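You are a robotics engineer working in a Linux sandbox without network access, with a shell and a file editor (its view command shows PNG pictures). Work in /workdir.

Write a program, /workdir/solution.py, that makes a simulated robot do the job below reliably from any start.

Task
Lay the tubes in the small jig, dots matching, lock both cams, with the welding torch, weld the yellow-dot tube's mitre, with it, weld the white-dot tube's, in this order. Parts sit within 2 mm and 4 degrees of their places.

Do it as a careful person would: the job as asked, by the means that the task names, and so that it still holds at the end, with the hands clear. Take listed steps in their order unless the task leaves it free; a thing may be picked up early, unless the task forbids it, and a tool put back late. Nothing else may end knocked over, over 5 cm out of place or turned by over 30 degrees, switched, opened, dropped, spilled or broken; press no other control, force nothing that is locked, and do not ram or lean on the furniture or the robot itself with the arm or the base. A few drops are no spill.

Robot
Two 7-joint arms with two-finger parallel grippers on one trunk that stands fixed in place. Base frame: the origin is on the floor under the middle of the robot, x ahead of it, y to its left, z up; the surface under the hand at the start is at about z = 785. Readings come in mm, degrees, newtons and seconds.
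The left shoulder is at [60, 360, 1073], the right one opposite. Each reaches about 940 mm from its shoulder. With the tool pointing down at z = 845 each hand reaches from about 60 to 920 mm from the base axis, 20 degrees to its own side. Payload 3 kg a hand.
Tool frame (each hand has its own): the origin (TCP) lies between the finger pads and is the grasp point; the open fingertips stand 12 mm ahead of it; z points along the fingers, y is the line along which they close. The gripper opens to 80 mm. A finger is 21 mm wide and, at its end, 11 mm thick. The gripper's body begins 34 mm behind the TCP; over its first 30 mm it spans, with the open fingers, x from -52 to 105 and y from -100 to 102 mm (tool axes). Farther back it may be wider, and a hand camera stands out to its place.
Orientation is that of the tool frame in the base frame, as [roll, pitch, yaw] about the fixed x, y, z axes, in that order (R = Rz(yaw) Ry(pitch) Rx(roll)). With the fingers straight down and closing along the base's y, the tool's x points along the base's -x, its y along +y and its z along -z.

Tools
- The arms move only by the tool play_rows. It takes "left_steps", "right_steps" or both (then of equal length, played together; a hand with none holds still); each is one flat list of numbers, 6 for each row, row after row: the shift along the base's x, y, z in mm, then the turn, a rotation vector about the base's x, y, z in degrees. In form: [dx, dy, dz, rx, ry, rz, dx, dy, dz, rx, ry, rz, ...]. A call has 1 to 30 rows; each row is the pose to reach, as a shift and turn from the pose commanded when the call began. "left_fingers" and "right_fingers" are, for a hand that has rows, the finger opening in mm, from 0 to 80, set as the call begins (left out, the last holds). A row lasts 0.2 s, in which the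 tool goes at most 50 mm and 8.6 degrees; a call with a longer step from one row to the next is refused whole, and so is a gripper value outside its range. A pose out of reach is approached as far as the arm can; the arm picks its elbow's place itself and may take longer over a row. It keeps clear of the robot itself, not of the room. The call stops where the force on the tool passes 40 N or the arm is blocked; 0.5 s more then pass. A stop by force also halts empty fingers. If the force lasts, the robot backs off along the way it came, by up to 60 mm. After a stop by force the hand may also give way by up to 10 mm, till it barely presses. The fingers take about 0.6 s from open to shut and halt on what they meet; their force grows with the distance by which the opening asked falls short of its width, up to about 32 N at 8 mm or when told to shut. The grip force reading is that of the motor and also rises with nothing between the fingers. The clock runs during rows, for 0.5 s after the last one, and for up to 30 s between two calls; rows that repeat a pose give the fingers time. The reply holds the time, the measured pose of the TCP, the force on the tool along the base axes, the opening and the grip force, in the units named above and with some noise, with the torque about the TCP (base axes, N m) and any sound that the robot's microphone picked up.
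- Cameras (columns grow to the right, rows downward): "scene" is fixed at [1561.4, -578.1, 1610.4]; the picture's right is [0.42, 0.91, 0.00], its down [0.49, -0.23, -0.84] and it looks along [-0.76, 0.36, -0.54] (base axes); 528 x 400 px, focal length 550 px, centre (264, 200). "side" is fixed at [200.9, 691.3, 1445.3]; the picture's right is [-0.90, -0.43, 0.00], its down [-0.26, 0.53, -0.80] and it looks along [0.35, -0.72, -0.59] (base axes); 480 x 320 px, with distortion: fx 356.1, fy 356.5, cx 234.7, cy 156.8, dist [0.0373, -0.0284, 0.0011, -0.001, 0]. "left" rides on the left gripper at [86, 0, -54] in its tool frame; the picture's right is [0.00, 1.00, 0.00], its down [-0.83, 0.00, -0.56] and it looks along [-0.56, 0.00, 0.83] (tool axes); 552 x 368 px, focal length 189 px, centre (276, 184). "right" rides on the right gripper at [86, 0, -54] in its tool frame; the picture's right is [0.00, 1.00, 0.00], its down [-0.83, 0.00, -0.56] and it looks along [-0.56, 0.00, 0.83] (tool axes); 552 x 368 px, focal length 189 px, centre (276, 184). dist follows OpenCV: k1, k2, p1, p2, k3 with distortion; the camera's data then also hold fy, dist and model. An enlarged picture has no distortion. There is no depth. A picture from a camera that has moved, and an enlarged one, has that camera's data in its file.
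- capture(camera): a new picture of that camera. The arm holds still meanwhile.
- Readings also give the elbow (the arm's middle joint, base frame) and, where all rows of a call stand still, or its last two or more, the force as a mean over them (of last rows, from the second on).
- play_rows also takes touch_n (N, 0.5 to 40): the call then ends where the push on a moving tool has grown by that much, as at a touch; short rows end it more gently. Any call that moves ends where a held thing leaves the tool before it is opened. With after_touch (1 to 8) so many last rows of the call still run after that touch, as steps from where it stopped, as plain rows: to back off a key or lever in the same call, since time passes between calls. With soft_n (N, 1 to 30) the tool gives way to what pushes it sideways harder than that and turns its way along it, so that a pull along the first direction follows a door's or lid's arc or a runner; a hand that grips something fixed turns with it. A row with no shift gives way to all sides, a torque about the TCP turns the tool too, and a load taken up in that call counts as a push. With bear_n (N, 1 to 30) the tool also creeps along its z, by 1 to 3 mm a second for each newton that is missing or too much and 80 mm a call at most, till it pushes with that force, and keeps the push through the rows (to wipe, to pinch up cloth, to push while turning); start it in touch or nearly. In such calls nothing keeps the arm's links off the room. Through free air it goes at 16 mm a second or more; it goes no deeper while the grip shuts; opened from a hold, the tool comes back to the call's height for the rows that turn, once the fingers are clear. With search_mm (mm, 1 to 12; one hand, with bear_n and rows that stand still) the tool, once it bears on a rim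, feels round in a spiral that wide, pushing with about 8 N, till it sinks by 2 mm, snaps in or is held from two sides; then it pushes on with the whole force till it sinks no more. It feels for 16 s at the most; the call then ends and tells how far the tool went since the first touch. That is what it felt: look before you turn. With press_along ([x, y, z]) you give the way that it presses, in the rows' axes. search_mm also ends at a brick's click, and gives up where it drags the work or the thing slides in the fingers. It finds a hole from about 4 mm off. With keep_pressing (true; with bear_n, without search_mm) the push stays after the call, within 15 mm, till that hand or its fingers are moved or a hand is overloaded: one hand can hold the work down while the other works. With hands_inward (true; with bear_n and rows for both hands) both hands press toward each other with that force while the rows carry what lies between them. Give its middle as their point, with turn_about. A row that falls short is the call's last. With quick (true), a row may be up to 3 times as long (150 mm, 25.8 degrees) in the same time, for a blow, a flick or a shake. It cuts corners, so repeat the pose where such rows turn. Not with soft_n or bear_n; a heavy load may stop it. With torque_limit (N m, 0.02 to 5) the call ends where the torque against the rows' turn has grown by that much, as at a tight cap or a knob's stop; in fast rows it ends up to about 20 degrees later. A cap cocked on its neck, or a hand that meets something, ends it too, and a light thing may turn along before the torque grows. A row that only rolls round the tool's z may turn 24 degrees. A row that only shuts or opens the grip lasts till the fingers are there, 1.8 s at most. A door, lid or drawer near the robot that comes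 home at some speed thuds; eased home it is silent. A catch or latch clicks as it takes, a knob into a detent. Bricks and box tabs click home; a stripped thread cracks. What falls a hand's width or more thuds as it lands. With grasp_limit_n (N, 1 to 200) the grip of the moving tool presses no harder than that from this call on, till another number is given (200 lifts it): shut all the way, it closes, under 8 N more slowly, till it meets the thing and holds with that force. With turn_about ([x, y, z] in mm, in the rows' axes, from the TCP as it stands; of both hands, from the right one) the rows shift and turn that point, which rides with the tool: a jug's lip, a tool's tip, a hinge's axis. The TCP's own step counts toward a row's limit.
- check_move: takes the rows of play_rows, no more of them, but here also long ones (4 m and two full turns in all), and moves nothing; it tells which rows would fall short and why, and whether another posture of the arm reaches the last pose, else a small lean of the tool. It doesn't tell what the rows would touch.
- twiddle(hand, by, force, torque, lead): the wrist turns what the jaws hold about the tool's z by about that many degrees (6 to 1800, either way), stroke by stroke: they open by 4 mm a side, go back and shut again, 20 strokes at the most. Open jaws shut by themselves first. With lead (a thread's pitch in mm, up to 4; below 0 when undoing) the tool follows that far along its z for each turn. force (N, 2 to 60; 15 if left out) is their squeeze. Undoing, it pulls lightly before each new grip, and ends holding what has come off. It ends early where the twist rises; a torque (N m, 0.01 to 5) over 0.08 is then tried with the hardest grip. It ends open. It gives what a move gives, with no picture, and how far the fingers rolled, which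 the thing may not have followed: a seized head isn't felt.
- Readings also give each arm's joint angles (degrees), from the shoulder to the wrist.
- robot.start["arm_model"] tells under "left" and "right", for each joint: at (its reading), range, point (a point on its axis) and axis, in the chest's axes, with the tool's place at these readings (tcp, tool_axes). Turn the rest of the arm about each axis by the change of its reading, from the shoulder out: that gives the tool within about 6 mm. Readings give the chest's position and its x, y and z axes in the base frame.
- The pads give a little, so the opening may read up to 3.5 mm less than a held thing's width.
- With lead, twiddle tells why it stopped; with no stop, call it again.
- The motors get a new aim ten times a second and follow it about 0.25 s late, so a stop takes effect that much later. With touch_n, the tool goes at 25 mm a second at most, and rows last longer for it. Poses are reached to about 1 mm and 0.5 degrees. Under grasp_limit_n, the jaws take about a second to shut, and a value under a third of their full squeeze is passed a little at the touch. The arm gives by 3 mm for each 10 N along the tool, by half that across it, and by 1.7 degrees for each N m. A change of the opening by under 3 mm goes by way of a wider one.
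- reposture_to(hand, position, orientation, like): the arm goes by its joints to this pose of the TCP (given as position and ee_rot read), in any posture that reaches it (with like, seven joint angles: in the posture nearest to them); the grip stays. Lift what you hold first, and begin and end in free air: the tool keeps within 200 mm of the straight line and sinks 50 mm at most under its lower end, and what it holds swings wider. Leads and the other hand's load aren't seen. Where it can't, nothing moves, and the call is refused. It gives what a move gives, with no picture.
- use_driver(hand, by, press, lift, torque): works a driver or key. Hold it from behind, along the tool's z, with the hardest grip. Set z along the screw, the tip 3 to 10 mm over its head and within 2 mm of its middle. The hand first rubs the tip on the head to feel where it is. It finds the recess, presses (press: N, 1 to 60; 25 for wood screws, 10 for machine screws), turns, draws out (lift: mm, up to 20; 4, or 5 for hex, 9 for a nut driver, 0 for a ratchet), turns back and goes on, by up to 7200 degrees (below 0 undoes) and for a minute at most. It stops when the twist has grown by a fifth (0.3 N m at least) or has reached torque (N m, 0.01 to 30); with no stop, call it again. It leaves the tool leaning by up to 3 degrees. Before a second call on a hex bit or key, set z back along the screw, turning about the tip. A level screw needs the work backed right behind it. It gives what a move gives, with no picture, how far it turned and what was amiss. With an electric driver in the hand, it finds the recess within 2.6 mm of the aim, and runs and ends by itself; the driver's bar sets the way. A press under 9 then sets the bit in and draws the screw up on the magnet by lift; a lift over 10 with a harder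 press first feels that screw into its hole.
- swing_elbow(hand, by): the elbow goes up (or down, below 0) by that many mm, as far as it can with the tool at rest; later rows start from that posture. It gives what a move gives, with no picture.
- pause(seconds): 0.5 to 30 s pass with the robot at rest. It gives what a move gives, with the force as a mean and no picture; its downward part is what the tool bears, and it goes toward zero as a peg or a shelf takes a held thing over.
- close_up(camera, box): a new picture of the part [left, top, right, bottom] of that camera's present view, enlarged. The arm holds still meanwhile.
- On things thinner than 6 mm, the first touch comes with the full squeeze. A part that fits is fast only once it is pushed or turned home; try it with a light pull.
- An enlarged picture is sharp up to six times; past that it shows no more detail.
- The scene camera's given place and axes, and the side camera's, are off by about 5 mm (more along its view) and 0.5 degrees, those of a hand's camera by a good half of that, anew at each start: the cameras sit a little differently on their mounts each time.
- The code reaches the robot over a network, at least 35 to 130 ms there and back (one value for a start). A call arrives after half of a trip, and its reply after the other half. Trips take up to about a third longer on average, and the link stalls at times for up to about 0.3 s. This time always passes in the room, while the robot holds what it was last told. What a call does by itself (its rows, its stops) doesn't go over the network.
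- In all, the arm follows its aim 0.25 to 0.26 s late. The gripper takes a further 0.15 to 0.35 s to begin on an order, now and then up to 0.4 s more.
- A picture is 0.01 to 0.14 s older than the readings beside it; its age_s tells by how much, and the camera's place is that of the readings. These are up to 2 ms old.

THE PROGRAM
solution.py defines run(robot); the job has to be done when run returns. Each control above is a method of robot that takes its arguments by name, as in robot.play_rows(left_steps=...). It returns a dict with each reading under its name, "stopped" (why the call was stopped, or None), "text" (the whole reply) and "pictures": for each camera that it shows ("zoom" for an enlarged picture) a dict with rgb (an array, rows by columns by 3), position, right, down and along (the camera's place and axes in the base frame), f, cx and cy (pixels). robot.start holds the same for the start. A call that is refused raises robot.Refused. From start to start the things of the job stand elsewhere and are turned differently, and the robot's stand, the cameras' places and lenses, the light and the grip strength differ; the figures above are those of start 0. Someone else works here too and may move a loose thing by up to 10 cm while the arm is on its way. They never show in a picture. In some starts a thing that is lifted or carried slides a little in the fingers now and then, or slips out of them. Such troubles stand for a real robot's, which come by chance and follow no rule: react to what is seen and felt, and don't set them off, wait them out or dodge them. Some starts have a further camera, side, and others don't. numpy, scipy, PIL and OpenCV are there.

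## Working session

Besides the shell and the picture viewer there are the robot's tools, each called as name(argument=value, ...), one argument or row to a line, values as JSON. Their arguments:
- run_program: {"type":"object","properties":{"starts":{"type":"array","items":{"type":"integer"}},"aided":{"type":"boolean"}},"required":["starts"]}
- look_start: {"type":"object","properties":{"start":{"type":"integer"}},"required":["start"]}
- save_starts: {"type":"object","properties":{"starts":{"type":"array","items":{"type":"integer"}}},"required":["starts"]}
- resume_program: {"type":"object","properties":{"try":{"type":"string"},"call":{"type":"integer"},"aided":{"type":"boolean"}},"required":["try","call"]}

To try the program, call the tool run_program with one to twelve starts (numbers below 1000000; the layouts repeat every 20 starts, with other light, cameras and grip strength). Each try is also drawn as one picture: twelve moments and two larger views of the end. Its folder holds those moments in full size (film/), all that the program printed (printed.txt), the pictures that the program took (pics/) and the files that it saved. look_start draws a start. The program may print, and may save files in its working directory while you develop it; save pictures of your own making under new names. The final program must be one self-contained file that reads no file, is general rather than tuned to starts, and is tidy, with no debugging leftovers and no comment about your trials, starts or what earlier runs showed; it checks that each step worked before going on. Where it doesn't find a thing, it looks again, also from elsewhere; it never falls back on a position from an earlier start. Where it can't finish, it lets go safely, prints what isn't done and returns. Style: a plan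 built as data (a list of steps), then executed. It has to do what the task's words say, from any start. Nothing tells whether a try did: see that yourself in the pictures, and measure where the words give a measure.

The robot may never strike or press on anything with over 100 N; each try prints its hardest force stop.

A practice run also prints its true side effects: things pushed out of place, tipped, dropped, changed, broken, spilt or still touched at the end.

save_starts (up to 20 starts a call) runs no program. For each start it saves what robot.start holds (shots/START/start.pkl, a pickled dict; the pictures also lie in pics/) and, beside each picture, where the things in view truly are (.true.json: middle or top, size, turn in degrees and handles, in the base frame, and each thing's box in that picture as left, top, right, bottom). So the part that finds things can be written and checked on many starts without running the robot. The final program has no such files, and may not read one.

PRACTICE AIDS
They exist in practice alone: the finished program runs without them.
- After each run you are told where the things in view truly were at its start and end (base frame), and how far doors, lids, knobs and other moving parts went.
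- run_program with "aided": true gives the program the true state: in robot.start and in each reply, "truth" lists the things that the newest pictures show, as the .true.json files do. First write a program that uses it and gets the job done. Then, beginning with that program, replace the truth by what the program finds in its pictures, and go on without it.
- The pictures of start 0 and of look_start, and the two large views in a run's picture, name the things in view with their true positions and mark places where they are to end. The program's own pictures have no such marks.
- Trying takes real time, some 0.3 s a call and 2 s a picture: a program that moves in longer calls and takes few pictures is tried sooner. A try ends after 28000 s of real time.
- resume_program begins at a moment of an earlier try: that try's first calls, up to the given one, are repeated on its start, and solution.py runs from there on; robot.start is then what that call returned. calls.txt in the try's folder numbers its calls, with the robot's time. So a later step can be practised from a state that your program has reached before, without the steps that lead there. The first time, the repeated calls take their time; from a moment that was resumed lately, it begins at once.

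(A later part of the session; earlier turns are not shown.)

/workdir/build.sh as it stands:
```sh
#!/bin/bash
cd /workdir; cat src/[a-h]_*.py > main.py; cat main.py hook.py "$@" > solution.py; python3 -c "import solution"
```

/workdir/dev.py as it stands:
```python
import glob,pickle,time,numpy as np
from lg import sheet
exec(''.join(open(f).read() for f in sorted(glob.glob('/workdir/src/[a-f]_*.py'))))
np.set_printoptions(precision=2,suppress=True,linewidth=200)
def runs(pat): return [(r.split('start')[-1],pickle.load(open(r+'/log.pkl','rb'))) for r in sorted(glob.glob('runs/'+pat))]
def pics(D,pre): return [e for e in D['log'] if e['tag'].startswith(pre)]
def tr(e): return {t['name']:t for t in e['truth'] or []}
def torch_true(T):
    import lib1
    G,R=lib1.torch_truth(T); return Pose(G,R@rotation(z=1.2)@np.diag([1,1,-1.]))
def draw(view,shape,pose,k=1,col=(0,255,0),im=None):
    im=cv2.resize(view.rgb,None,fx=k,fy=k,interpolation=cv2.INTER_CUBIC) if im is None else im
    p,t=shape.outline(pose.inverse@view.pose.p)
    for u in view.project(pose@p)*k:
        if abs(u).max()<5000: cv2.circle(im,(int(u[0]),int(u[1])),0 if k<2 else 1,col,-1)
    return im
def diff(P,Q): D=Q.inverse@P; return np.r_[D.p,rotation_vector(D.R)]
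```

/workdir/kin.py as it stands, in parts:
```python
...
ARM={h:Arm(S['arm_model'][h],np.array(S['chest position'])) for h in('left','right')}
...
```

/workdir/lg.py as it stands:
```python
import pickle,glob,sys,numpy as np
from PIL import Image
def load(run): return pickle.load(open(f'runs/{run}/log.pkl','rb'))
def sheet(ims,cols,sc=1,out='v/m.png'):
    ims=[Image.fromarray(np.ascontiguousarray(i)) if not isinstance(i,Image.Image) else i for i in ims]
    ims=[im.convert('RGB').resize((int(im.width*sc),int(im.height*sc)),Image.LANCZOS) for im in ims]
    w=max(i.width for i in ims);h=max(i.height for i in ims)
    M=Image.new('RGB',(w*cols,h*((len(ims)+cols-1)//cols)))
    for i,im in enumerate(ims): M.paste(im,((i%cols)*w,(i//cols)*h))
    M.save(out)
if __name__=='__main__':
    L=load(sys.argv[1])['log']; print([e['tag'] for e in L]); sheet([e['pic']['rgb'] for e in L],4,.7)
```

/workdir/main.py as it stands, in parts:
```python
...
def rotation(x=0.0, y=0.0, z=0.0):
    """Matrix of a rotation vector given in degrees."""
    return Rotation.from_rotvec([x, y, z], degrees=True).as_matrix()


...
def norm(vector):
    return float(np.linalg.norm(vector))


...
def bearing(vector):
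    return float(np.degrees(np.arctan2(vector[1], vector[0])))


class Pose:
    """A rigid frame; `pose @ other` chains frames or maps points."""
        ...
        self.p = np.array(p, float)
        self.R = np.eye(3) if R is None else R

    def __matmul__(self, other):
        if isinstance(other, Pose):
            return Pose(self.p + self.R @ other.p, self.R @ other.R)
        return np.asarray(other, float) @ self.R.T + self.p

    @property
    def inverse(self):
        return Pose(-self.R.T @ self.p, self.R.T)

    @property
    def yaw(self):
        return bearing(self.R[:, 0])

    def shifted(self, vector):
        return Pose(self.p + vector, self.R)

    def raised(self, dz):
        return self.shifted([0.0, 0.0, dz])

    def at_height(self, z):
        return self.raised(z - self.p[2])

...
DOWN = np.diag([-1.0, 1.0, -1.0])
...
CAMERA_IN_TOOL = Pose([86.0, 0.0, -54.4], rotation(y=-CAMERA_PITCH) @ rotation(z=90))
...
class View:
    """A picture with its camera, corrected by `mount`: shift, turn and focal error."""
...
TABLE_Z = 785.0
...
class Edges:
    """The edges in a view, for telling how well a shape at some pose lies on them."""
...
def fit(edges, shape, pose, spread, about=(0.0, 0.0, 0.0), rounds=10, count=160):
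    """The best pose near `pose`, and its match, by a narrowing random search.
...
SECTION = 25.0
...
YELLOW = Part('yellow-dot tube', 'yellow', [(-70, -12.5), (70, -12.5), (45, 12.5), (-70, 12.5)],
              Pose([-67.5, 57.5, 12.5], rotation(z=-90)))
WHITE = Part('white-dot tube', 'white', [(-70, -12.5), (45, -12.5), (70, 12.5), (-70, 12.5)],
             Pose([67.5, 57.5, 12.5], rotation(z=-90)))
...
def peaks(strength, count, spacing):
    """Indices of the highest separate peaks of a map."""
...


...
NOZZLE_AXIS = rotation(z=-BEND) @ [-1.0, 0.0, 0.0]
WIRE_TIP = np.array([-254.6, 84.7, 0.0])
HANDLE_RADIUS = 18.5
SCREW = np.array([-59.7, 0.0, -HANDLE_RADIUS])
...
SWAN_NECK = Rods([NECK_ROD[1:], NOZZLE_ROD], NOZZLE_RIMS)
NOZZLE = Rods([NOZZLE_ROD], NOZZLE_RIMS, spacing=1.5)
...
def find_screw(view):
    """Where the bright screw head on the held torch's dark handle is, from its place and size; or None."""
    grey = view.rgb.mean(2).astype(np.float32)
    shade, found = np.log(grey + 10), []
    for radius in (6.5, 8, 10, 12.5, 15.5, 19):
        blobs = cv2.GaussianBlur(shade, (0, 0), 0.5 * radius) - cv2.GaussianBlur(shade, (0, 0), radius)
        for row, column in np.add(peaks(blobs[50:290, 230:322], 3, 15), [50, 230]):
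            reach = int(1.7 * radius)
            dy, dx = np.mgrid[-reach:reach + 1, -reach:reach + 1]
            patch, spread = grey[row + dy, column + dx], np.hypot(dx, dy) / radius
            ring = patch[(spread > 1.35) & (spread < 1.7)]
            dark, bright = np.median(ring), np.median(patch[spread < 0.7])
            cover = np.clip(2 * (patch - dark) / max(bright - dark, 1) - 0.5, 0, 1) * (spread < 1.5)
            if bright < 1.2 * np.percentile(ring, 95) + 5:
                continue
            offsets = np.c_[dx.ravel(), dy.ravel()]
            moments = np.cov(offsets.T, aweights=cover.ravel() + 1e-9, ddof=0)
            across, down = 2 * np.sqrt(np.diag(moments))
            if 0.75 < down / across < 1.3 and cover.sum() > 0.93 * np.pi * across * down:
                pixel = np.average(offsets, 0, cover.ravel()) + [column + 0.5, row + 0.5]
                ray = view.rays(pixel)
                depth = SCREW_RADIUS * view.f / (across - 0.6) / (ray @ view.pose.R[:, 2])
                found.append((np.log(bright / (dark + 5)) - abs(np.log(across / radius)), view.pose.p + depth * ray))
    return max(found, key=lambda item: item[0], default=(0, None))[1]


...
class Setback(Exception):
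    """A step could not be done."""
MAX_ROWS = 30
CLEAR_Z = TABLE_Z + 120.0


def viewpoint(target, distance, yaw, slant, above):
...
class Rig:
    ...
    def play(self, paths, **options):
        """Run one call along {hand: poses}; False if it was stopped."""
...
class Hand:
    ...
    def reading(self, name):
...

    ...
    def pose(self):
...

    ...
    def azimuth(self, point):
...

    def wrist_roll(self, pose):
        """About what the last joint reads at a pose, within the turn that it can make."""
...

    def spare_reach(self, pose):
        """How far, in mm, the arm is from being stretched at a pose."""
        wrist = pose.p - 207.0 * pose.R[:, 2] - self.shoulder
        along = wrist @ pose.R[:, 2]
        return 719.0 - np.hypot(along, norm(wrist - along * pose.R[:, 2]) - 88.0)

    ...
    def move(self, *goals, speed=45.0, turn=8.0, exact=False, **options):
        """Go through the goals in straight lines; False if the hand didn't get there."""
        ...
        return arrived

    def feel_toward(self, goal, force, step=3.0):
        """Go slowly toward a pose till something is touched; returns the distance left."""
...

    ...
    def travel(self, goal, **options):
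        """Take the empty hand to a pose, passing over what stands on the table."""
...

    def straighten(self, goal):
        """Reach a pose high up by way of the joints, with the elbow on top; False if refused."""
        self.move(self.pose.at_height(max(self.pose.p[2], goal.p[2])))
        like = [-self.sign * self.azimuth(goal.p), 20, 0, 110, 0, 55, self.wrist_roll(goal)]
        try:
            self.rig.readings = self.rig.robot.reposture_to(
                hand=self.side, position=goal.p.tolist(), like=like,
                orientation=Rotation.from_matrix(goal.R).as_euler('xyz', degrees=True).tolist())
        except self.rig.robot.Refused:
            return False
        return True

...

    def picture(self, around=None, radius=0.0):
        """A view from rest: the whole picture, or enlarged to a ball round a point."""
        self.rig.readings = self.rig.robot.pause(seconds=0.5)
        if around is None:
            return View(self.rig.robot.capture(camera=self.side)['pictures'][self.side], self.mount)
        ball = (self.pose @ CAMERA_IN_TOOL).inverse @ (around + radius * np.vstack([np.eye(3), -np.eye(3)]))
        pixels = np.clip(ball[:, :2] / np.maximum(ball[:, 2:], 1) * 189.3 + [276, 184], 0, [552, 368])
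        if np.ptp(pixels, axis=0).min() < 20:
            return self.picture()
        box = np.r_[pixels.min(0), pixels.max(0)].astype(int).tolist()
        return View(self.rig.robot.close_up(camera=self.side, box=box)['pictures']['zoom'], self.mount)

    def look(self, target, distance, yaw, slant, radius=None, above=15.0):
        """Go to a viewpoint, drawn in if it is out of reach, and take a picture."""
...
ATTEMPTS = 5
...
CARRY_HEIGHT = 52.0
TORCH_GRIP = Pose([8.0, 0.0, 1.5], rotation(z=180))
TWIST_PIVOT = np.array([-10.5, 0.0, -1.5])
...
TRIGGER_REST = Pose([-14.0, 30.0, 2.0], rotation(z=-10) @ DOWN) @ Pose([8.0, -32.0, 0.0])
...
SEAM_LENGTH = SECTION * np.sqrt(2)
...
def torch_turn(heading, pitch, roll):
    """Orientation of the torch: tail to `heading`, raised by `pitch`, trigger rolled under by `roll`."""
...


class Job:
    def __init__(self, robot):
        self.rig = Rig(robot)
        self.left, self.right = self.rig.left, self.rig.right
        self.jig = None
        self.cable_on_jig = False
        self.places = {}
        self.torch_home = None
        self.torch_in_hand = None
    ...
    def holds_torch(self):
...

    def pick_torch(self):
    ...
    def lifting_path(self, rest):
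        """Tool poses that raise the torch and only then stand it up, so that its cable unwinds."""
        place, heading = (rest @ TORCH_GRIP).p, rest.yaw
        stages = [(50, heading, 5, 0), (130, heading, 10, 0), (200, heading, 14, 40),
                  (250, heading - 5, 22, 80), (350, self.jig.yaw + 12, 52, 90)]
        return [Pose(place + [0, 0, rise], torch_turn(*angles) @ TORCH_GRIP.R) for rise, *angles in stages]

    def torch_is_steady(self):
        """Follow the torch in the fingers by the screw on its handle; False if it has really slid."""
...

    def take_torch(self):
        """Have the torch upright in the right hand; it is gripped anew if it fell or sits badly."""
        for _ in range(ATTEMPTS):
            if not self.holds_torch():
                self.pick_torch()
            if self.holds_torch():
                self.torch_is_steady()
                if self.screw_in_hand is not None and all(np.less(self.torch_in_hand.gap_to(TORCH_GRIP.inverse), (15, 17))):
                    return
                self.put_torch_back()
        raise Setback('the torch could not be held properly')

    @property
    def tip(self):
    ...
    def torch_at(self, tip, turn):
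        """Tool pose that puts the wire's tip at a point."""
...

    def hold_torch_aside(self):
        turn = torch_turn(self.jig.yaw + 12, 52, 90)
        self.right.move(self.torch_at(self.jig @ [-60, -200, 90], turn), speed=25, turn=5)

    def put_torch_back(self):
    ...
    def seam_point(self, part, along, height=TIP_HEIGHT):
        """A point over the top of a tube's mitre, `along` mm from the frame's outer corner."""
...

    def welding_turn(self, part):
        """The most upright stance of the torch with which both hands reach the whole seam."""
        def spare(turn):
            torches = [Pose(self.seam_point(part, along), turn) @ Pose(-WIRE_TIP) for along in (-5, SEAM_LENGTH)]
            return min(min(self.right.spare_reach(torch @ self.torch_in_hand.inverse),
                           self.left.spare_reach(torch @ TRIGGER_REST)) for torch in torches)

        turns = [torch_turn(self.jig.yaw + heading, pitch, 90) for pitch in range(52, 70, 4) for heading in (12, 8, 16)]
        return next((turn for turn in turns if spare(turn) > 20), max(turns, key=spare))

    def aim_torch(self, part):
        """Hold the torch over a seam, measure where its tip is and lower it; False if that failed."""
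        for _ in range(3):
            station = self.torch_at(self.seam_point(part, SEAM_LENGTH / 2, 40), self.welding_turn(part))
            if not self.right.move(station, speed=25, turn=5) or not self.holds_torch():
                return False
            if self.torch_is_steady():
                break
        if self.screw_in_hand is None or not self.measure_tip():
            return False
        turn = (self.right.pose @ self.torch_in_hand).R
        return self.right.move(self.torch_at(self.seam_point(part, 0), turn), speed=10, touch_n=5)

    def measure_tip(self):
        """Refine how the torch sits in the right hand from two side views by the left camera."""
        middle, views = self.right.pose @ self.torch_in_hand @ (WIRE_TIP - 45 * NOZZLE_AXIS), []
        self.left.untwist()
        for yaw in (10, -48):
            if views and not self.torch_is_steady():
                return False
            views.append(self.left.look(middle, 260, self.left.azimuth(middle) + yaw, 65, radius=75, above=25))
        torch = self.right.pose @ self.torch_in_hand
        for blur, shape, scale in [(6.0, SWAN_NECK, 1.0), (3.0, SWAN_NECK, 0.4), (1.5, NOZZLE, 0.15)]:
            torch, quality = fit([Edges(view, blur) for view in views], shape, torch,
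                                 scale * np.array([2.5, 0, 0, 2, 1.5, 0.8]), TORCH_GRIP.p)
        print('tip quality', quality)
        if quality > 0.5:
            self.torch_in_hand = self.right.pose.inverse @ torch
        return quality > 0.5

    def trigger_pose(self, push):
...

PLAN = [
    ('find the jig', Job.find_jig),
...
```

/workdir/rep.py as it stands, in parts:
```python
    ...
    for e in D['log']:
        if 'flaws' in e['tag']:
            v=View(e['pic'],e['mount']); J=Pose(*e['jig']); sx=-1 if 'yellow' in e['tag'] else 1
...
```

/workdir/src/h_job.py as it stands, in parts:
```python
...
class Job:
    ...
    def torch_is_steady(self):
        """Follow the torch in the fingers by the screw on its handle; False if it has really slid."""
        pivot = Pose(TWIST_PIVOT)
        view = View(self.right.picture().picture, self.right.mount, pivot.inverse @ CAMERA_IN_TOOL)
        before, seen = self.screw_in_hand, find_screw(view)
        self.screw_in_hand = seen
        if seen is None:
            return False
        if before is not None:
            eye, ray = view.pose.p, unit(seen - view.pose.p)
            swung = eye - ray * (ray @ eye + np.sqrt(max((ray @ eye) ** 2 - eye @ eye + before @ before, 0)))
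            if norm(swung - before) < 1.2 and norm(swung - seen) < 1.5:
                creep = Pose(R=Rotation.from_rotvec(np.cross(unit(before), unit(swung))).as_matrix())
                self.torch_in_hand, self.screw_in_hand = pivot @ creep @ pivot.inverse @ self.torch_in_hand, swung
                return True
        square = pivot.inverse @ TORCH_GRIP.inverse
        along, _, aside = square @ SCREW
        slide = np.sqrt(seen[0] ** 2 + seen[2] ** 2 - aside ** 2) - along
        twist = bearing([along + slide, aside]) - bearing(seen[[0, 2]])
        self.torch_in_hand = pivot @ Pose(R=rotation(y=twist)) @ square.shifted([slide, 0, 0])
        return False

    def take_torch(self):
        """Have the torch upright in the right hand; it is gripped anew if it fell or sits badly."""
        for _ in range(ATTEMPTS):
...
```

View /workdir/v/m.png

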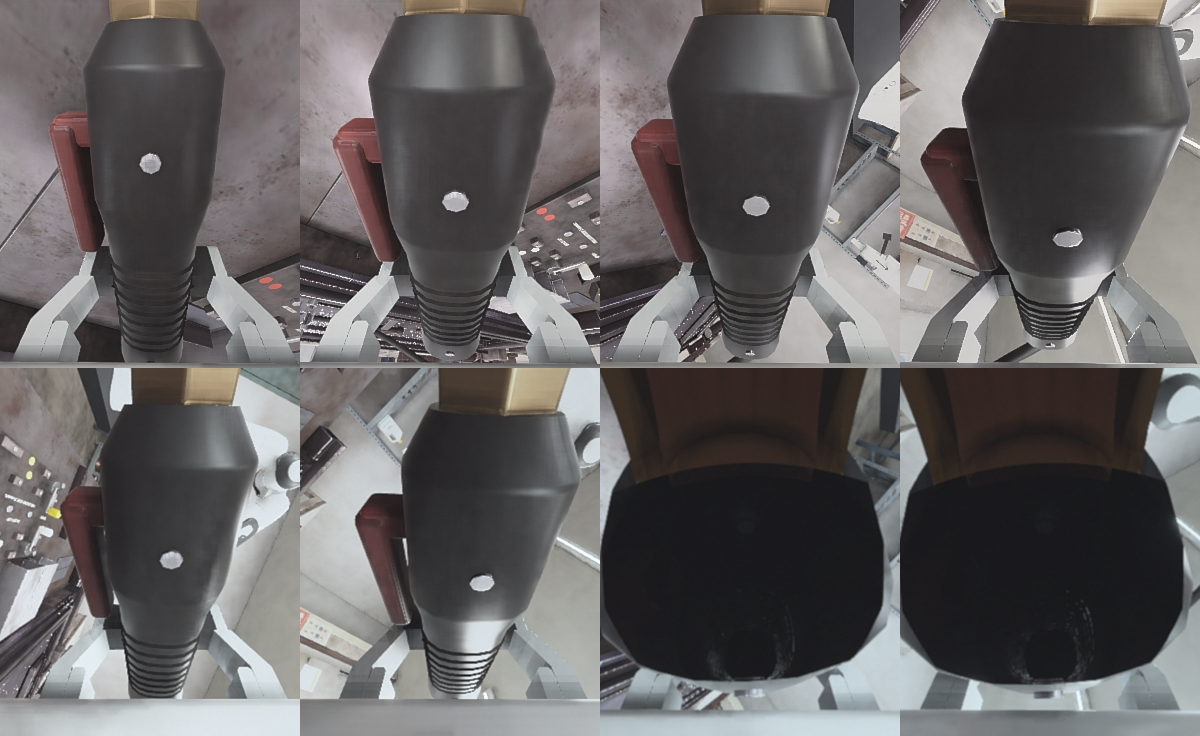

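```bash
cd /workdir && for s in 10 0 14 13 4; do echo "== $s" $(grep -E "^ *#[0-9]+ .*\(r " runs/025_start$s/log.txt | tail -12 | sed -E 's/.*gap ([0-9.]+) .*/\1/'); done; grep -h "grip" runs/0{14,19,20,22,24}*/printed.txt | head; python3 - <<'E'
import pickle,glob
for f in sorted(glob.glob('shots/*/start.pkl'))[:1]:
    S=pickle.load(open(f,'rb')); print(S.keys())
E
cat > t13.py <<'E'
from dev import *
import json
from PIL import Image
for s in (0,14,13):
    F=sorted(glob.glob(f'runs/025_start{s}/pics/*right.png'))[-11:]
    for f in F:
        j=json.load(open(f[:-3]+'json')); P=dict(rgb=np.array(Image.open(f).convert('RGB')),f=189.3,cx=276,cy=184)
        print(s,f[-13:],find_screw(View(P,np.zeros(7),CAMERA_IN_TOOL)))
E
python3 t13.py
```

```text
== 10 34.30 34.30 34.30 34.30 34.30 34.30 34.30 34.30 34.30 34.30 34.30 34.30
== 0 34.70 34.70 34.70 34.70 34.70 34.70 34.70 34.70 34.70 34.70 34.70 34.70
== 14 34.50 34.50 34.50 34.50 34.50 34.50 34.50 34.50 34.50 34.50 34.50 34.50
== 13 34.60 34.60 34.60 34.60 34.50 34.60 34.60 34.60 34.60 34.60 34.60 34.60
== 4 34.80 34.80 34.80 34.80 34.70 34.70 34.70 34.70 34.70 34.70 34.70 34.70
gripped tip [ 473.13 -463.99  798.26] tip in hand [259.9  -76.19   1.88] t in hand [-0.   -1.    0.06] F [-0.3 -0.1  0.6] M tool [0.01 0.06 0.03] FL [-0.4  0.6  0. ]
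dict_keys(['stopped', 'text', 'clock', 'left_position', 'left_ee_rot', 'left_wrist_force', 'left_ft_torque', 'left_finger_gap', 'left_grip_force', 'left_joint angles', 'left_elbow', 'right_position', 'right_ee_rot', 'right_wrist_force', 'right_ft_torque', 'right_finger_gap', 'right_grip_force', 'right_joint angles', 'right_elbow', 'chest position', 'chest axes', 'pictures', 'arm_model'])
0 035_right.png [ 67.81  -6.85 -16.9 ]
0 041_right.png [ 67.64  -6.54 -18.57]
0 047_right.png [ 67.42  -6.   -21.26]
0 053_right.png [ 67.43  -5.89 -21.67]
0 059_right.png [ 66.85  -4.65 -26.2 ]
0 065_right.png [ 66.75  -4.65 -26.09]
0 071_right.png [ 66.35  -4.74 -25.45]
0 077_right.png [ 67.02  -4.53 -26.46]
0 083_right.png [ 66.6   -4.63 -25.81]
0 089_right.png [ 66.44  -4.67 -25.44]
0 095_right.png [ 67.21  -4.4  -26.56]
14 036_right.png [ 65.23   0.13 -15.4 ]
14 042_right.png [ 63.36   1.04 -27.01]
14 048_right.png None
14 054_right.png None
14 060_right.png None
14 066_right.png None
14 072_right.png None
14 078_right.png None
14 084_right.png None
14 090_right.png None
14 096_right.png None
13 036_right.png [63.64  2.75 -7.88]
13 042_right.png [ 61.44   4.54 -20.88]
13 048_right.png [ 61.56   4.64 -21.4 ]
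13 054_right.png [ 61.48   4.69 -21.49]
13 060_right.png None
13 066_right.png None
13 072_right.png None
13 078_right.png None
13 084_right.png None
13 090_right.png None
13 096_right.png None
```

```bash
cd /workdir && cat > t14.py <<'E'
import numpy as np,pickle,importlib,sys
exec(open('main.py').read())
from kin import ARM,S
np.set_printoptions(precision=0,suppress=True,linewidth=200)
class R: start=S
job=Job(R)
G=Pose([15,0,1.5],rotation(z=180))
job.torch_in_hand=G.inverse
def stance(h,p,d): return torch_turn(h,p,90)@rotation(y=d)
def ik(h,P,q):
    q,e=ARM[h].ik(P.p,P.R,q,it=80,gain=0); return q,e
for jx,py in [(465,10),(515,-40),(565,110),(615,10),(665,-40),(665,60),(665,110)]:
    job.jig=Pose([jx,py-147.5,795])
    for part in (YELLOW,WHITE):
        def spare(turn):
            T=[Pose(job.seam_point(part,a),turn)@Pose(-WIRE_TIP) for a in(-5,SEAM_LENGTH)]
            return min(job.right.spare_reach(t@G) for t in T),min(job.left.spare_reach(t@TRIGGER_REST) for t in T)
        opts=[(h,p,d) for p in range(44,72,4) for d in (8,4,0) for h in (12,16,8,20)]
        o=next((o for o in opts if min(spare(stance(*o)))>20),None)
        t=Pose(job.seam_point(part,17),stance(*o))@Pose(-WIRE_TIP)
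        L=t@TRIGGER_REST; far=L@Pose([0,0,-260])
        wrist=far@[0,0,-207]
        q,e=ik('left',far,[-job.left.azimuth(wrist),25,0,110,100,80,-110]); q0=q
        for s in np.linspace(-260,0,14): q,e2=ik('left',L@Pose([0,0,s]),q)
        Rp=t@G
        qr,e3=ik('right',Rp,[job.right.azimuth(Rp@[0,0,-207]),25,0,110,80,90,-90])
        print(jx,py,part.colour[0],o,np.array(spare(stance(*o))),'far',far.p,round(job.left.spare_reach(far)),q0,round(e),'trig',q,round(e2),'R',qr,round(e3))
print(ARM['left'].rng.T)
E
./build.sh; python3 t14.py
```

```text
465 10 y (12, 44, 8) [295. 262.] far [ 476.  112. 1064.] 408 [   8.   -8.    1.  149.   99.   76. -105.] 0 trig [  25.   16.   16.  121.  122.   53. -111.] 0 R [ -2.  11.   2. 131.  88.  98. -95.] 0
465 10 w (12, 44, 8) [157. 134.] far [ 612.  112. 1064.] 274 [   7.   12.    0.  124.   96.   77. -100.] 0 trig [ 24.  32.  11.  97. 109.  53. -99.] 0 R [ -2.  30.   2. 102.  89.  98. -86.] 0
515 -40 y (12, 44, 8) [244. 191.] far [ 526.   62. 1064.] 348 [  14.    1.    1.  138.  103.   72. -104.] 0 trig [  30.   26.   12.  106.  119.   49. -106.] 0 R [ -8.  18.   2. 120.  84. 102. -92.] 0
515 -40 w (12, 44, 8) [104.  65.] far [ 662.   62. 1064.] 216 [ 12.  20.   0. 112.  98.  73. -96.] 0 trig [ 29.  44.   7.  78. 105.  50. -91.] 0 R [ -7.  39.   3.  89.  86. 101. -81.] 0
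565 110 y (12, 44, 8) [184. 230.] far [ 576.  212. 1064.] 310 [  -6.    7.   -0.  131.   87.   86. -101.] 0 trig [  12.   20.   14.  116.  107.   61. -103.] 0 R [  8.  26.   2. 109.  96.  90. -89.] 0
565 110 w (12, 44, 8) [52. 91.] far [ 712.  212. 1064.] 175 [ -4.  26.  -0. 103.  87.  85. -93.] 0 trig [ 14.  40.   9.  86.  97.  62. -91.] 0 R [  7.  49.   3.  71.  94.  90. -74.] 0
615 10 y (12, 44, 8) [146. 140.] far [ 626.  112. 1064.] 260 [  7.  14.   0. 121.  95.  77. -99.] 0 trig [ 24.  34.  10.  94. 107.  54. -97.] 0 R [ -2.  32.   2.  99.  89.  98. -85.] 0
615 10 w (8, 48, 4) [31. 21.] far [ 749.  119. 1060.] 136 [  4.  34.   0.  93.  93.  81. -95.] 0 trig [ 23.  54.   6.  61.  98.  58. -86.] 0 R [ -1.  52.   3.  64.  89.  95. -74.] 0
665 -40 y (12, 44, 8) [95. 71.] far [ 676.   62. 1064.] 203 [ 11.  22.  -0. 109.  98.  73. -95.] 0 trig [ 29.  47.   7.  74. 104.  51. -88.] 0 R [ -7.  41.   3.  85.  87. 101. -79.] 0
665 -40 w (12, 64, 0) [30. 28.] far [ 701.   73. 1063.] 197 [  10.   25.    1.  108.  105.   74. -119.] 0 trig [  28.   52.    6.   64.  109.   50. -108.] 0 R [ -5.  50.   3.  64.  82. 103. -88.] 0
665 60 y (12, 44, 8) [ 93. 118.] far [ 676.  162. 1064.] 213 [  1.  21.  -0. 111.  91.  81. -96.] 0 trig [ 18.  37.   9.  89. 101.  58. -93.] 0 R [  2.  41.   3.  85.  92.  94. -79.] 0
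665 60 w (12, 60, 8) [23. 36.] far [ 742.  147. 1090.] 152 [   3.   28.   -1.   97.   91.   78. -104.] 0 trig [ 21.  49.   5.  67.  95.  56. -97.] 0 R [  0.  55.   4.  60.  91.  96. -84.] 0
665 110 y (12, 44, 8) [ 86. 137.] far [ 676.  212. 1064.] 211 [ -4.  21.  -0. 111.  87.  85. -96.] 0 trig [ 13.  34.  10.  95.  99.  62. -95.] 0 R [  7.  42.   3.  83.  95.  90. -79.] 0
665 110 w (8, 60, 8) [36. 46.] far [ 758.  196. 1090.] 121 [  -2.   33.   -1.   89.   85.   86. -101.] 0 trig [ 16.  47.   6.  71.  91.  63. -97.] 0 R [  5.  51.   3.  65.  95.  89. -86.] 0
[[-164.  -99. -164.    6. -164.  -33. -209.]
 [ 164.   99.  164.  174.  164.  179.  119.]]
```

```bash
cd /workdir && python3 - <<'E'
p='src/g_arms.py'; s=open(p).read()
a=s.index("    def straighten(self, goal):"); b=s.index("    def picture(self")
s=s[:a]+'''    def reposture(self, goal, wrist):
        """Reach a pose by way of the joints, elbow on top and the last three near `wrist`; False if refused."""
        like = [-self.sign * self.azimuth(goal @ WRIST), 20, 0, 110, *wrist]
        try:
            self.rig.readings = self.rig.robot.reposture_to(
                hand=self.side, position=goal.p.tolist(), like=like,
                orientation=Rotation.from_matrix(goal.R).as_euler('xyz', degrees=True).tolist())
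        except self.rig.robot.Refused:
            return False
        return True

    def straighten(self, goal):
        """Reach a pose high up, fingers down, in the arm's plain posture; False if refused."""
        self.move(self.pose.at_height(max(self.pose.p[2], goal.p[2])))
        return self.reposture(goal, [0, 55, self.wrist_roll(goal)])

    def untwist(self):
        """Bring the shoulder back to its plain posture if it has wound up."""
        if abs(self.reading('joint angles')[2]) > 60:
            self.straighten(self.pose.at_height(max(self.pose.p[2], CLEAR_Z + 100)))

'''+s[b:]
s=s.replace("wrist = pose.p - 207.0 * pose.R[:, 2] - self.shoulder","wrist = pose @ WRIST - self.shoulder")
s=s.replace("CLEAR_Z = TABLE_Z + 120.0\n","CLEAR_Z = TABLE_Z + 120.0\nWRIST = np.array([0.0, 0.0, -207.0])\n")
open(p,'w').write(s)

p='src/e_torch.py'; s=open(p).read()
s=s.replace("if 0.75 < down / across < 1.3 and","if 0.5 < down / across < 1.3 and")
s=s.replace("peaks(blobs[50:290, 230:322], 3, 15), [50, 230])","peaks(blobs[40:290, 230:322], 3, 15), [40, 230])")
open(p,'w').write(s)

p='src/h_job.py'; s=open(p).read()
a=s.index("TORCH_GRIP = "); b=s.index("class Job:")
s=s[:a]+'''TORCH_GRIP = Pose([13.0, 0.0, 1.5], rotation(z=180))
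TWIST_PIVOT = np.array([-10.5, 0.0, -1.5])
TRIGGER_OPENING = 70.0
# Left tool pose in the torch's frame with one finger 3 mm off the trigger; it pushes along its -y.
TRIGGER_REST = Pose([-14.0, 30.0, 2.0], rotation(z=-10) @ DOWN) @ Pose([8.0, -32.0, 0.0])
TRIGGER_READY, TRIGGER_PRESSED, TRIGGER_RELEASED = 5.5, 10.0, 4.5
STAND_OFF = Pose([0.0, 0.0, -260.0])
TIP_HEIGHT = 1.5
SEAM_LENGTH = SECTION * np.sqrt(2)
SEAM_MARGIN = 1.2
# The arc must not burn between calls, so the rows of one call set the pace along a seam.
WELD_STEP = (SEAM_LENGTH - 2 * SEAM_MARGIN) / (MAX_ROWS - 2)


def torch_turn(heading, pitch, roll, lean=0.0):
    """Orientation of the torch: tail to `heading`, raised by `pitch`, trigger rolled under, tail leant right."""
    return rotation(z=heading) @ rotation(y=-pitch) @ rotation(x=180 + roll) @ rotation(y=lean)


'''+s[b:]
s=s.replace("(250, heading - 5, 22, 80), (350, self.jig.yaw + 12, 52, 90)]","(250, heading - 5, 22, 80), (330, self.jig.yaw + 14, 44, 90)]")
s=s.replace("stages = [(50, heading, 5, 0), (130, heading, 10, 0),","stages = [(50, heading, 4, 0), (130, heading, 8, 0),")
a=s.index("    def take_torch(self):"); b=s.index("    @property\n    def tip")
s=s[:a]+'''    def take_torch(self):
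        for _ in range(ATTEMPTS):
            if not self.holds_torch():
                self.pick_torch()
        if not self.holds_torch():
            raise Setback('the torch could not be picked up')

    @property
    def twist(self):
        """Degrees by which the torch has turned in the fingers, its nozzle toward the right hand's camera."""
        return bearing([-self.torch_in_hand.R[0, 0], self.torch_in_hand.R[2, 0]])

'''+s[b:]
s=s.replace('''        turn = torch_turn(self.jig.yaw + 12, 52, 90)
        self.right.move(self.torch_at(self.jig @ [-60, -200, 90], turn), speed=25, turn=5)''','''        turn = torch_turn(self.jig.yaw + 14, 44, 90)
        self.right.move(self.torch_at(self.jig @ [-100, -240, 90], turn), speed=25, turn=5)''')
a=s.index("    def welding_turn(self, part):"); b=s.index("PLAN = [")
s=s[:a]+'''    def welding_turn(self, part):
        """The stance of the torch that strains its cable least while both hands reach the whole seam."""
        def cost(stance):
            heading, pitch, lean = stance
            torches = [Pose(self.seam_point(part, along), turn(stance)) @ Pose(-WIRE_TIP) for along in (-5, SEAM_LENGTH)]
            spare = min(min(self.right.spare_reach(torch @ self.torch_in_hand.inverse),
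                            self.left.spare_reach(torch @ TRIGGER_REST)) for torch in torches)
            return pitch + abs(lean - 6 + 0.6 * self.twist) + 0.6 * abs(heading - 12) + 10 * max(20 - spare, 0)

        def turn(stance):
            return torch_turn(self.jig.yaw + stance[0], stance[1], 90, stance[2])

        return turn(min(product(range(0, 25, 4), range(44, 69, 4), range(-6, 19, 3)), key=cost))

    def face_torch(self, goal, opening):
        """Bring the left hand level with the torch, then straight toward it until 50 mm short of a pose."""
        hand, far = self.left, goal @ STAND_OFF
        hand.move(Pose(far.p, hand.pose.R), fingers=opening)
        return hand.reposture(far, [100, 80, -105]) and hand.move(goal @ Pose([0, 0, -50]), speed=35)

    def back_away(self):
        """Draw the level left hand straight back from the torch and turn its fingers down."""
        hand = self.left
        hand.move(hand.pose @ STAND_OFF, speed=30)
        hand.straighten(Pose(hand.pose.p, rotation(z=-60) @ DOWN))

    def square_torch(self):
        """Push the torch's tail back with the left fingertips, after the cable has turned it in the fingers."""
        goal = self.right.pose @ TORCH_GRIP.inverse @ Pose([56.0, 0.0, HANDLE_RADIUS + 12], DOWN)
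        if self.face_torch(goal, 0):
            self.left.feel_toward(goal, 14, step=4)
        self.back_away()
        self.torch_in_hand = TORCH_GRIP.inverse

    def hover(self, part):
        """Hold the torch over a seam until it rests in the fingers; False if it doesn't."""
        self.torch_is_steady()
        for _ in range(ATTEMPTS):
            station = self.torch_at(self.seam_point(part, SEAM_LENGTH / 2, 40), self.welding_turn(part))
            if not self.right.move(station, speed=25, turn=5) or not self.holds_torch():
                return False
            steady = self.torch_is_steady()
            if self.screw_in_hand is None or self.twist > 8:
                self.square_torch()
            elif steady:
                return True
        return False

    def measure_tip(self):
        """Refine how the torch sits in the right hand from two views by the left camera; False if it can't."""
        middle, views = self.right.pose @ self.torch_in_hand @ (WIRE_TIP - 45 * NOZZLE_AXIS), []
        self.left.untwist()
        for yaw in (12, -48):
            if views and not self.torch_is_steady():
                return False
            views.append(self.left.look(middle, 325, self.left.azimuth(middle) + yaw, 52, radius=80, above=0))
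        torch = self.right.pose @ self.torch_in_hand
        for blur, shape, scale in [(6.0, SWAN_NECK, 1.0), (3.0, SWAN_NECK, 0.4), (1.5, NOZZLE, 0.15)]:
            torch, quality = fit([Edges(view, blur) for view in views], shape, torch,
                                 scale * np.array([2.5, 0, 0, 2, 1.5, 1.2]), TORCH_GRIP.p)
        print('tip quality', quality)
        if quality > 0.5:
            self.torch_in_hand = self.right.pose.inverse @ torch
        return quality > 0.5

    def trigger_pose(self, push):
        """Left tool pose with the trigger pushed; the right fingers centre the handle exactly."""
        torch = Pose(self.torch_in_hand.p * [1, 0, 1], rotation(y=self.twist) @ rotation(z=180))
        return self.right.pose @ torch @ TRIGGER_REST @ Pose([0, -push, 0])

    def reach_trigger(self):
        """Lay a left finger on the trigger and take up its free travel."""
        rest = self.trigger_pose(0)
        return (self.face_torch(rest, TRIGGER_OPENING) and self.left.feel_toward(rest, 5, step=5) < 3
                and self.left.move(self.trigger_pose(TRIGGER_READY), speed=3))

    def guide_torch(self, shifts, pushes):
        """Shift both hands together, row by row, with the trigger pushed as listed."""
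        return self.rig.play({self.right: [self.right.pose.shifted(shift) for shift in shifts],
                              self.left: [self.trigger_pose(push).shifted(shift) for push, shift in zip(pushes, shifts)]})

    def line_up(self, part, along):
        """Bring the tip to a spot of the seam, arriving in the direction of travel as the joints stick a little."""
        spot = self.seam_point(part, along)
        run_up = spot - self.seam_point(part, along - 5)
        for tolerance in (0.0, 0.7, 0.8, 1.0, 1.2, 1.5):
            if not self.torch_is_steady():
                return False
            miss = spot - self.tip
            if norm(miss * [1, 1, 0.4]) < tolerance:
                return True
            self.guide_torch([miss - run_up * share for share in (0.5, 1, 0.8, 0.6, 0.4, 0.2, 0)], [TRIGGER_READY] * 7)
        return False

    def weld_run(self, part, start, end):
        """One pull of the trigger along a stretch of a seam; the push is deepened if the switch didn't click."""
        spots = np.r_[np.linspace(start, end, round((end - start) / WELD_STEP) + 1), end]
        self.guide_torch([self.seam_point(part, spot) - self.seam_point(part, start) for spot in spots],
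                         [self.trigger_depth] * (len(spots) - 1) + [TRIGGER_RELEASED])
        if 'click' not in self.rig.readings['text']:
            self.trigger_depth += 0.8

    def bare_stretches(self, part):
        """The stretches of a seam that show no bead."""
        middle = self.seam_point(part, SEAM_LENGTH / 2, 0)
        self.left.look(middle, 220, -90, 36, radius=30)
        return []

    def weld(self, part):
        stretches = [(SEAM_MARGIN, SEAM_LENGTH - SEAM_MARGIN)]
        for attempt in range(ATTEMPTS):
            self.take_torch()
            if not (self.hover(part) and self.measure_tip()):
                if attempt % 2 and self.holds_torch():
                    self.put_torch_back()
                continue
            turn, pulls = (self.right.pose @ self.torch_in_hand).R, 0
            if self.right.move(self.torch_at(self.seam_point(part, -3, 3), turn), speed=10, touch_n=5):
                if self.reach_trigger():
                    while pulls < len(stretches) and self.line_up(part, stretches[pulls][0]):
                        self.weld_run(part, *stretches[pulls])
                        pulls += 1
                    self.left.move(self.left.pose @ Pose([0, TRIGGER_READY, 0]))
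                self.back_away()
            self.right.move(self.right.pose.raised(30), self.right.pose.shifted([0, -90, 50]), speed=20)
            if pulls:
                stretches = self.bare_stretches(part)
                self.left.move(self.left.pose.shifted([0, 150, 80]))
            if not stretches:
                return
        raise Setback(f"the {part.name}'s mitre could not be welded")


'''+s[b:]
open(p,'w').write(s)
p='src/a_core.py'; s=open(p).read()
s="from itertools import product\n\n"+s
open(p,'w').write(s)
p='hook.py'; s=open(p).read()
s=s.replace("'park'}","'park','twist'}")
open(p,'w').write(s)
E
sed -i "s/'flaws' in e/'bare_str' in e/" rep.py; ./build.sh; python3 t13.py | tail -22
cat > t14.py <<'E'
import numpy as np,pickle,importlib,sys,time
exec(open('main.py').read())
from kin import ARM,S
np.set_printoptions(precision=0,suppress=True,linewidth=200)
class R: start=S
job=Job(R)
for jx,py in [(465,10),(615,10),(665,-40),(665,60),(665,110)]:
    job.jig=Pose([jx,py-147.5,795]); out=[]
    for tw in (5,0,-12,-23):
        job.torch_in_hand=Pose(R=rotation(y=tw))@TORCH_GRIP.inverse
        for part in (YELLOW,WHITE):
            t0=time.time(); T=job.welding_turn(part); t=Pose(job.seam_point(part,17),T)@Pose(-WIRE_TIP)
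            o=min(product(range(0, 25, 4), range(44, 69, 4), range(-6, 19, 3)),key=lambda o:norm(torch_turn(o[0],o[1],90,o[2])-T))
            out.append('%s %d/%d'%(o,job.right.spare_reach(t@job.torch_in_hand.inverse),job.left.spare_reach(t@TRIGGER_REST)))
    print(jx,py,*out)
print(job.twist)
E
python3 t14.py
```

```text
14 036_right.png [ 65.23   0.13 -15.4 ]
14 042_right.png [ 63.36   1.04 -27.01]
14 048_right.png [ 63.13   1.16 -27.98]
14 054_right.png [ 63.14   1.19 -28.05]
14 060_right.png [ 61.07   3.   -33.87]
14 066_right.png None
14 072_right.png [ 61.5    2.97 -34.16]
14 078_right.png [ 60.6    3.13 -33.47]
14 084_right.png None
14 090_right.png [ 61.65   2.98 -34.21]
14 096_right.png [ 62.15   2.96 -34.66]
13 036_right.png [63.64  2.75 -7.88]
13 042_right.png [ 61.44   4.54 -20.88]
13 048_right.png [ 61.56   4.64 -21.4 ]
13 054_right.png [ 61.48   4.69 -21.49]
13 060_right.png [ 59.58   6.47 -26.68]
13 066_right.png [ 59.49   6.54 -26.8 ]
13 072_right.png [ 59.8    6.41 -26.7 ]
13 078_right.png [ 59.92   6.42 -27.05]
13 084_right.png [ 60.04   6.42 -27.14]
13 090_right.png [ 60.01   6.35 -26.78]
13 096_right.png [ 60.4    6.31 -27.3 ]
465 10 (12, 44, 3) 312/282 (12, 44, 3) 177/174 (12, 44, 6) 305/270 (12, 44, 6) 170/163 (12, 44, 12) 286/247 (12, 44, 12) 150/139 (12, 44, 18) 269/222 (12, 44, 18) 134/116
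615 10 (12, 44, 3) 163/163 (12, 48, 3) 43/57 (12, 44, 6) 156/151 (12, 48, 6) 36/45 (12, 44, 12) 136/128 (12, 56, 12) 52/49 (12, 44, 18) 120/104 (12, 60, 18) 55/41
665 -40 (12, 44, 3) 112/94 (12, 60, -3) 36/47 (12, 44, 6) 104/82 (12, 64, 0) 47/49 (12, 44, 12) 82/58 (12, 68, 3) 47/51 (12, 44, 18) 64/35 (8, 68, 3) 45/44
665 60 (12, 44, 3) 109/143 (8, 56, 3) 38/48 (12, 44, 6) 103/132 (12, 60, 6) 35/63 (12, 44, 12) 86/109 (12, 64, 12) 39/57 (12, 44, 18) 72/86 (12, 68, 18) 47/51
665 110 (12, 44, 3) 101/163 (12, 60, 3) 34/92 (12, 44, 6) 96/152 (4, 56, 6) 44/45 (12, 44, 12) 82/130 (8, 60, 12) 37/53 (12, 44, 18) 70/107 (8, 64, 18) 48/51
-23.000000000000004
```

```bash
cd /workdir && python3 - <<'E'
p='src/h_job.py'; s=open(p).read()
a=s.index("        square = pivot.inverse @ TORCH_GRIP.inverse"); b=s.index("    def take_torch(self):")
s=s[:a]+'''        square = pivot.inverse @ TORCH_GRIP.inverse
        along, _, aside = square @ SCREW
        slide = np.sqrt(max(seen[0] ** 2 + seen[2] ** 2 - aside ** 2, 0)) - along
        twist = bearing([along + slide, aside]) - bearing(seen[[0, 2]])
        self.torch_in_hand = (pivot @ Pose(R=rotation(y=twist)) @ Pose(R=rotation(z=bearing([along, seen[1]])))
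                              @ square.shifted([slide, 0, 0]))
        return False

'''+s[b:]
s=s.replace('''        """Left tool pose with the trigger pushed; the right fingers centre the handle exactly."""
        torch = Pose(self.torch_in_hand.p * [1, 0, 1], rotation(y=self.twist) @ rotation(z=180))
''','''        """Left tool pose with the trigger pushed; the right fingers centre the handle exactly."""
        torch = self.torch_in_hand.shifted([0, -(self.torch_in_hand @ TORCH_GRIP.p)[1], 0])
''')
open(p,'w').write(s)
E
./build.sh
```

```text
(no output)
```

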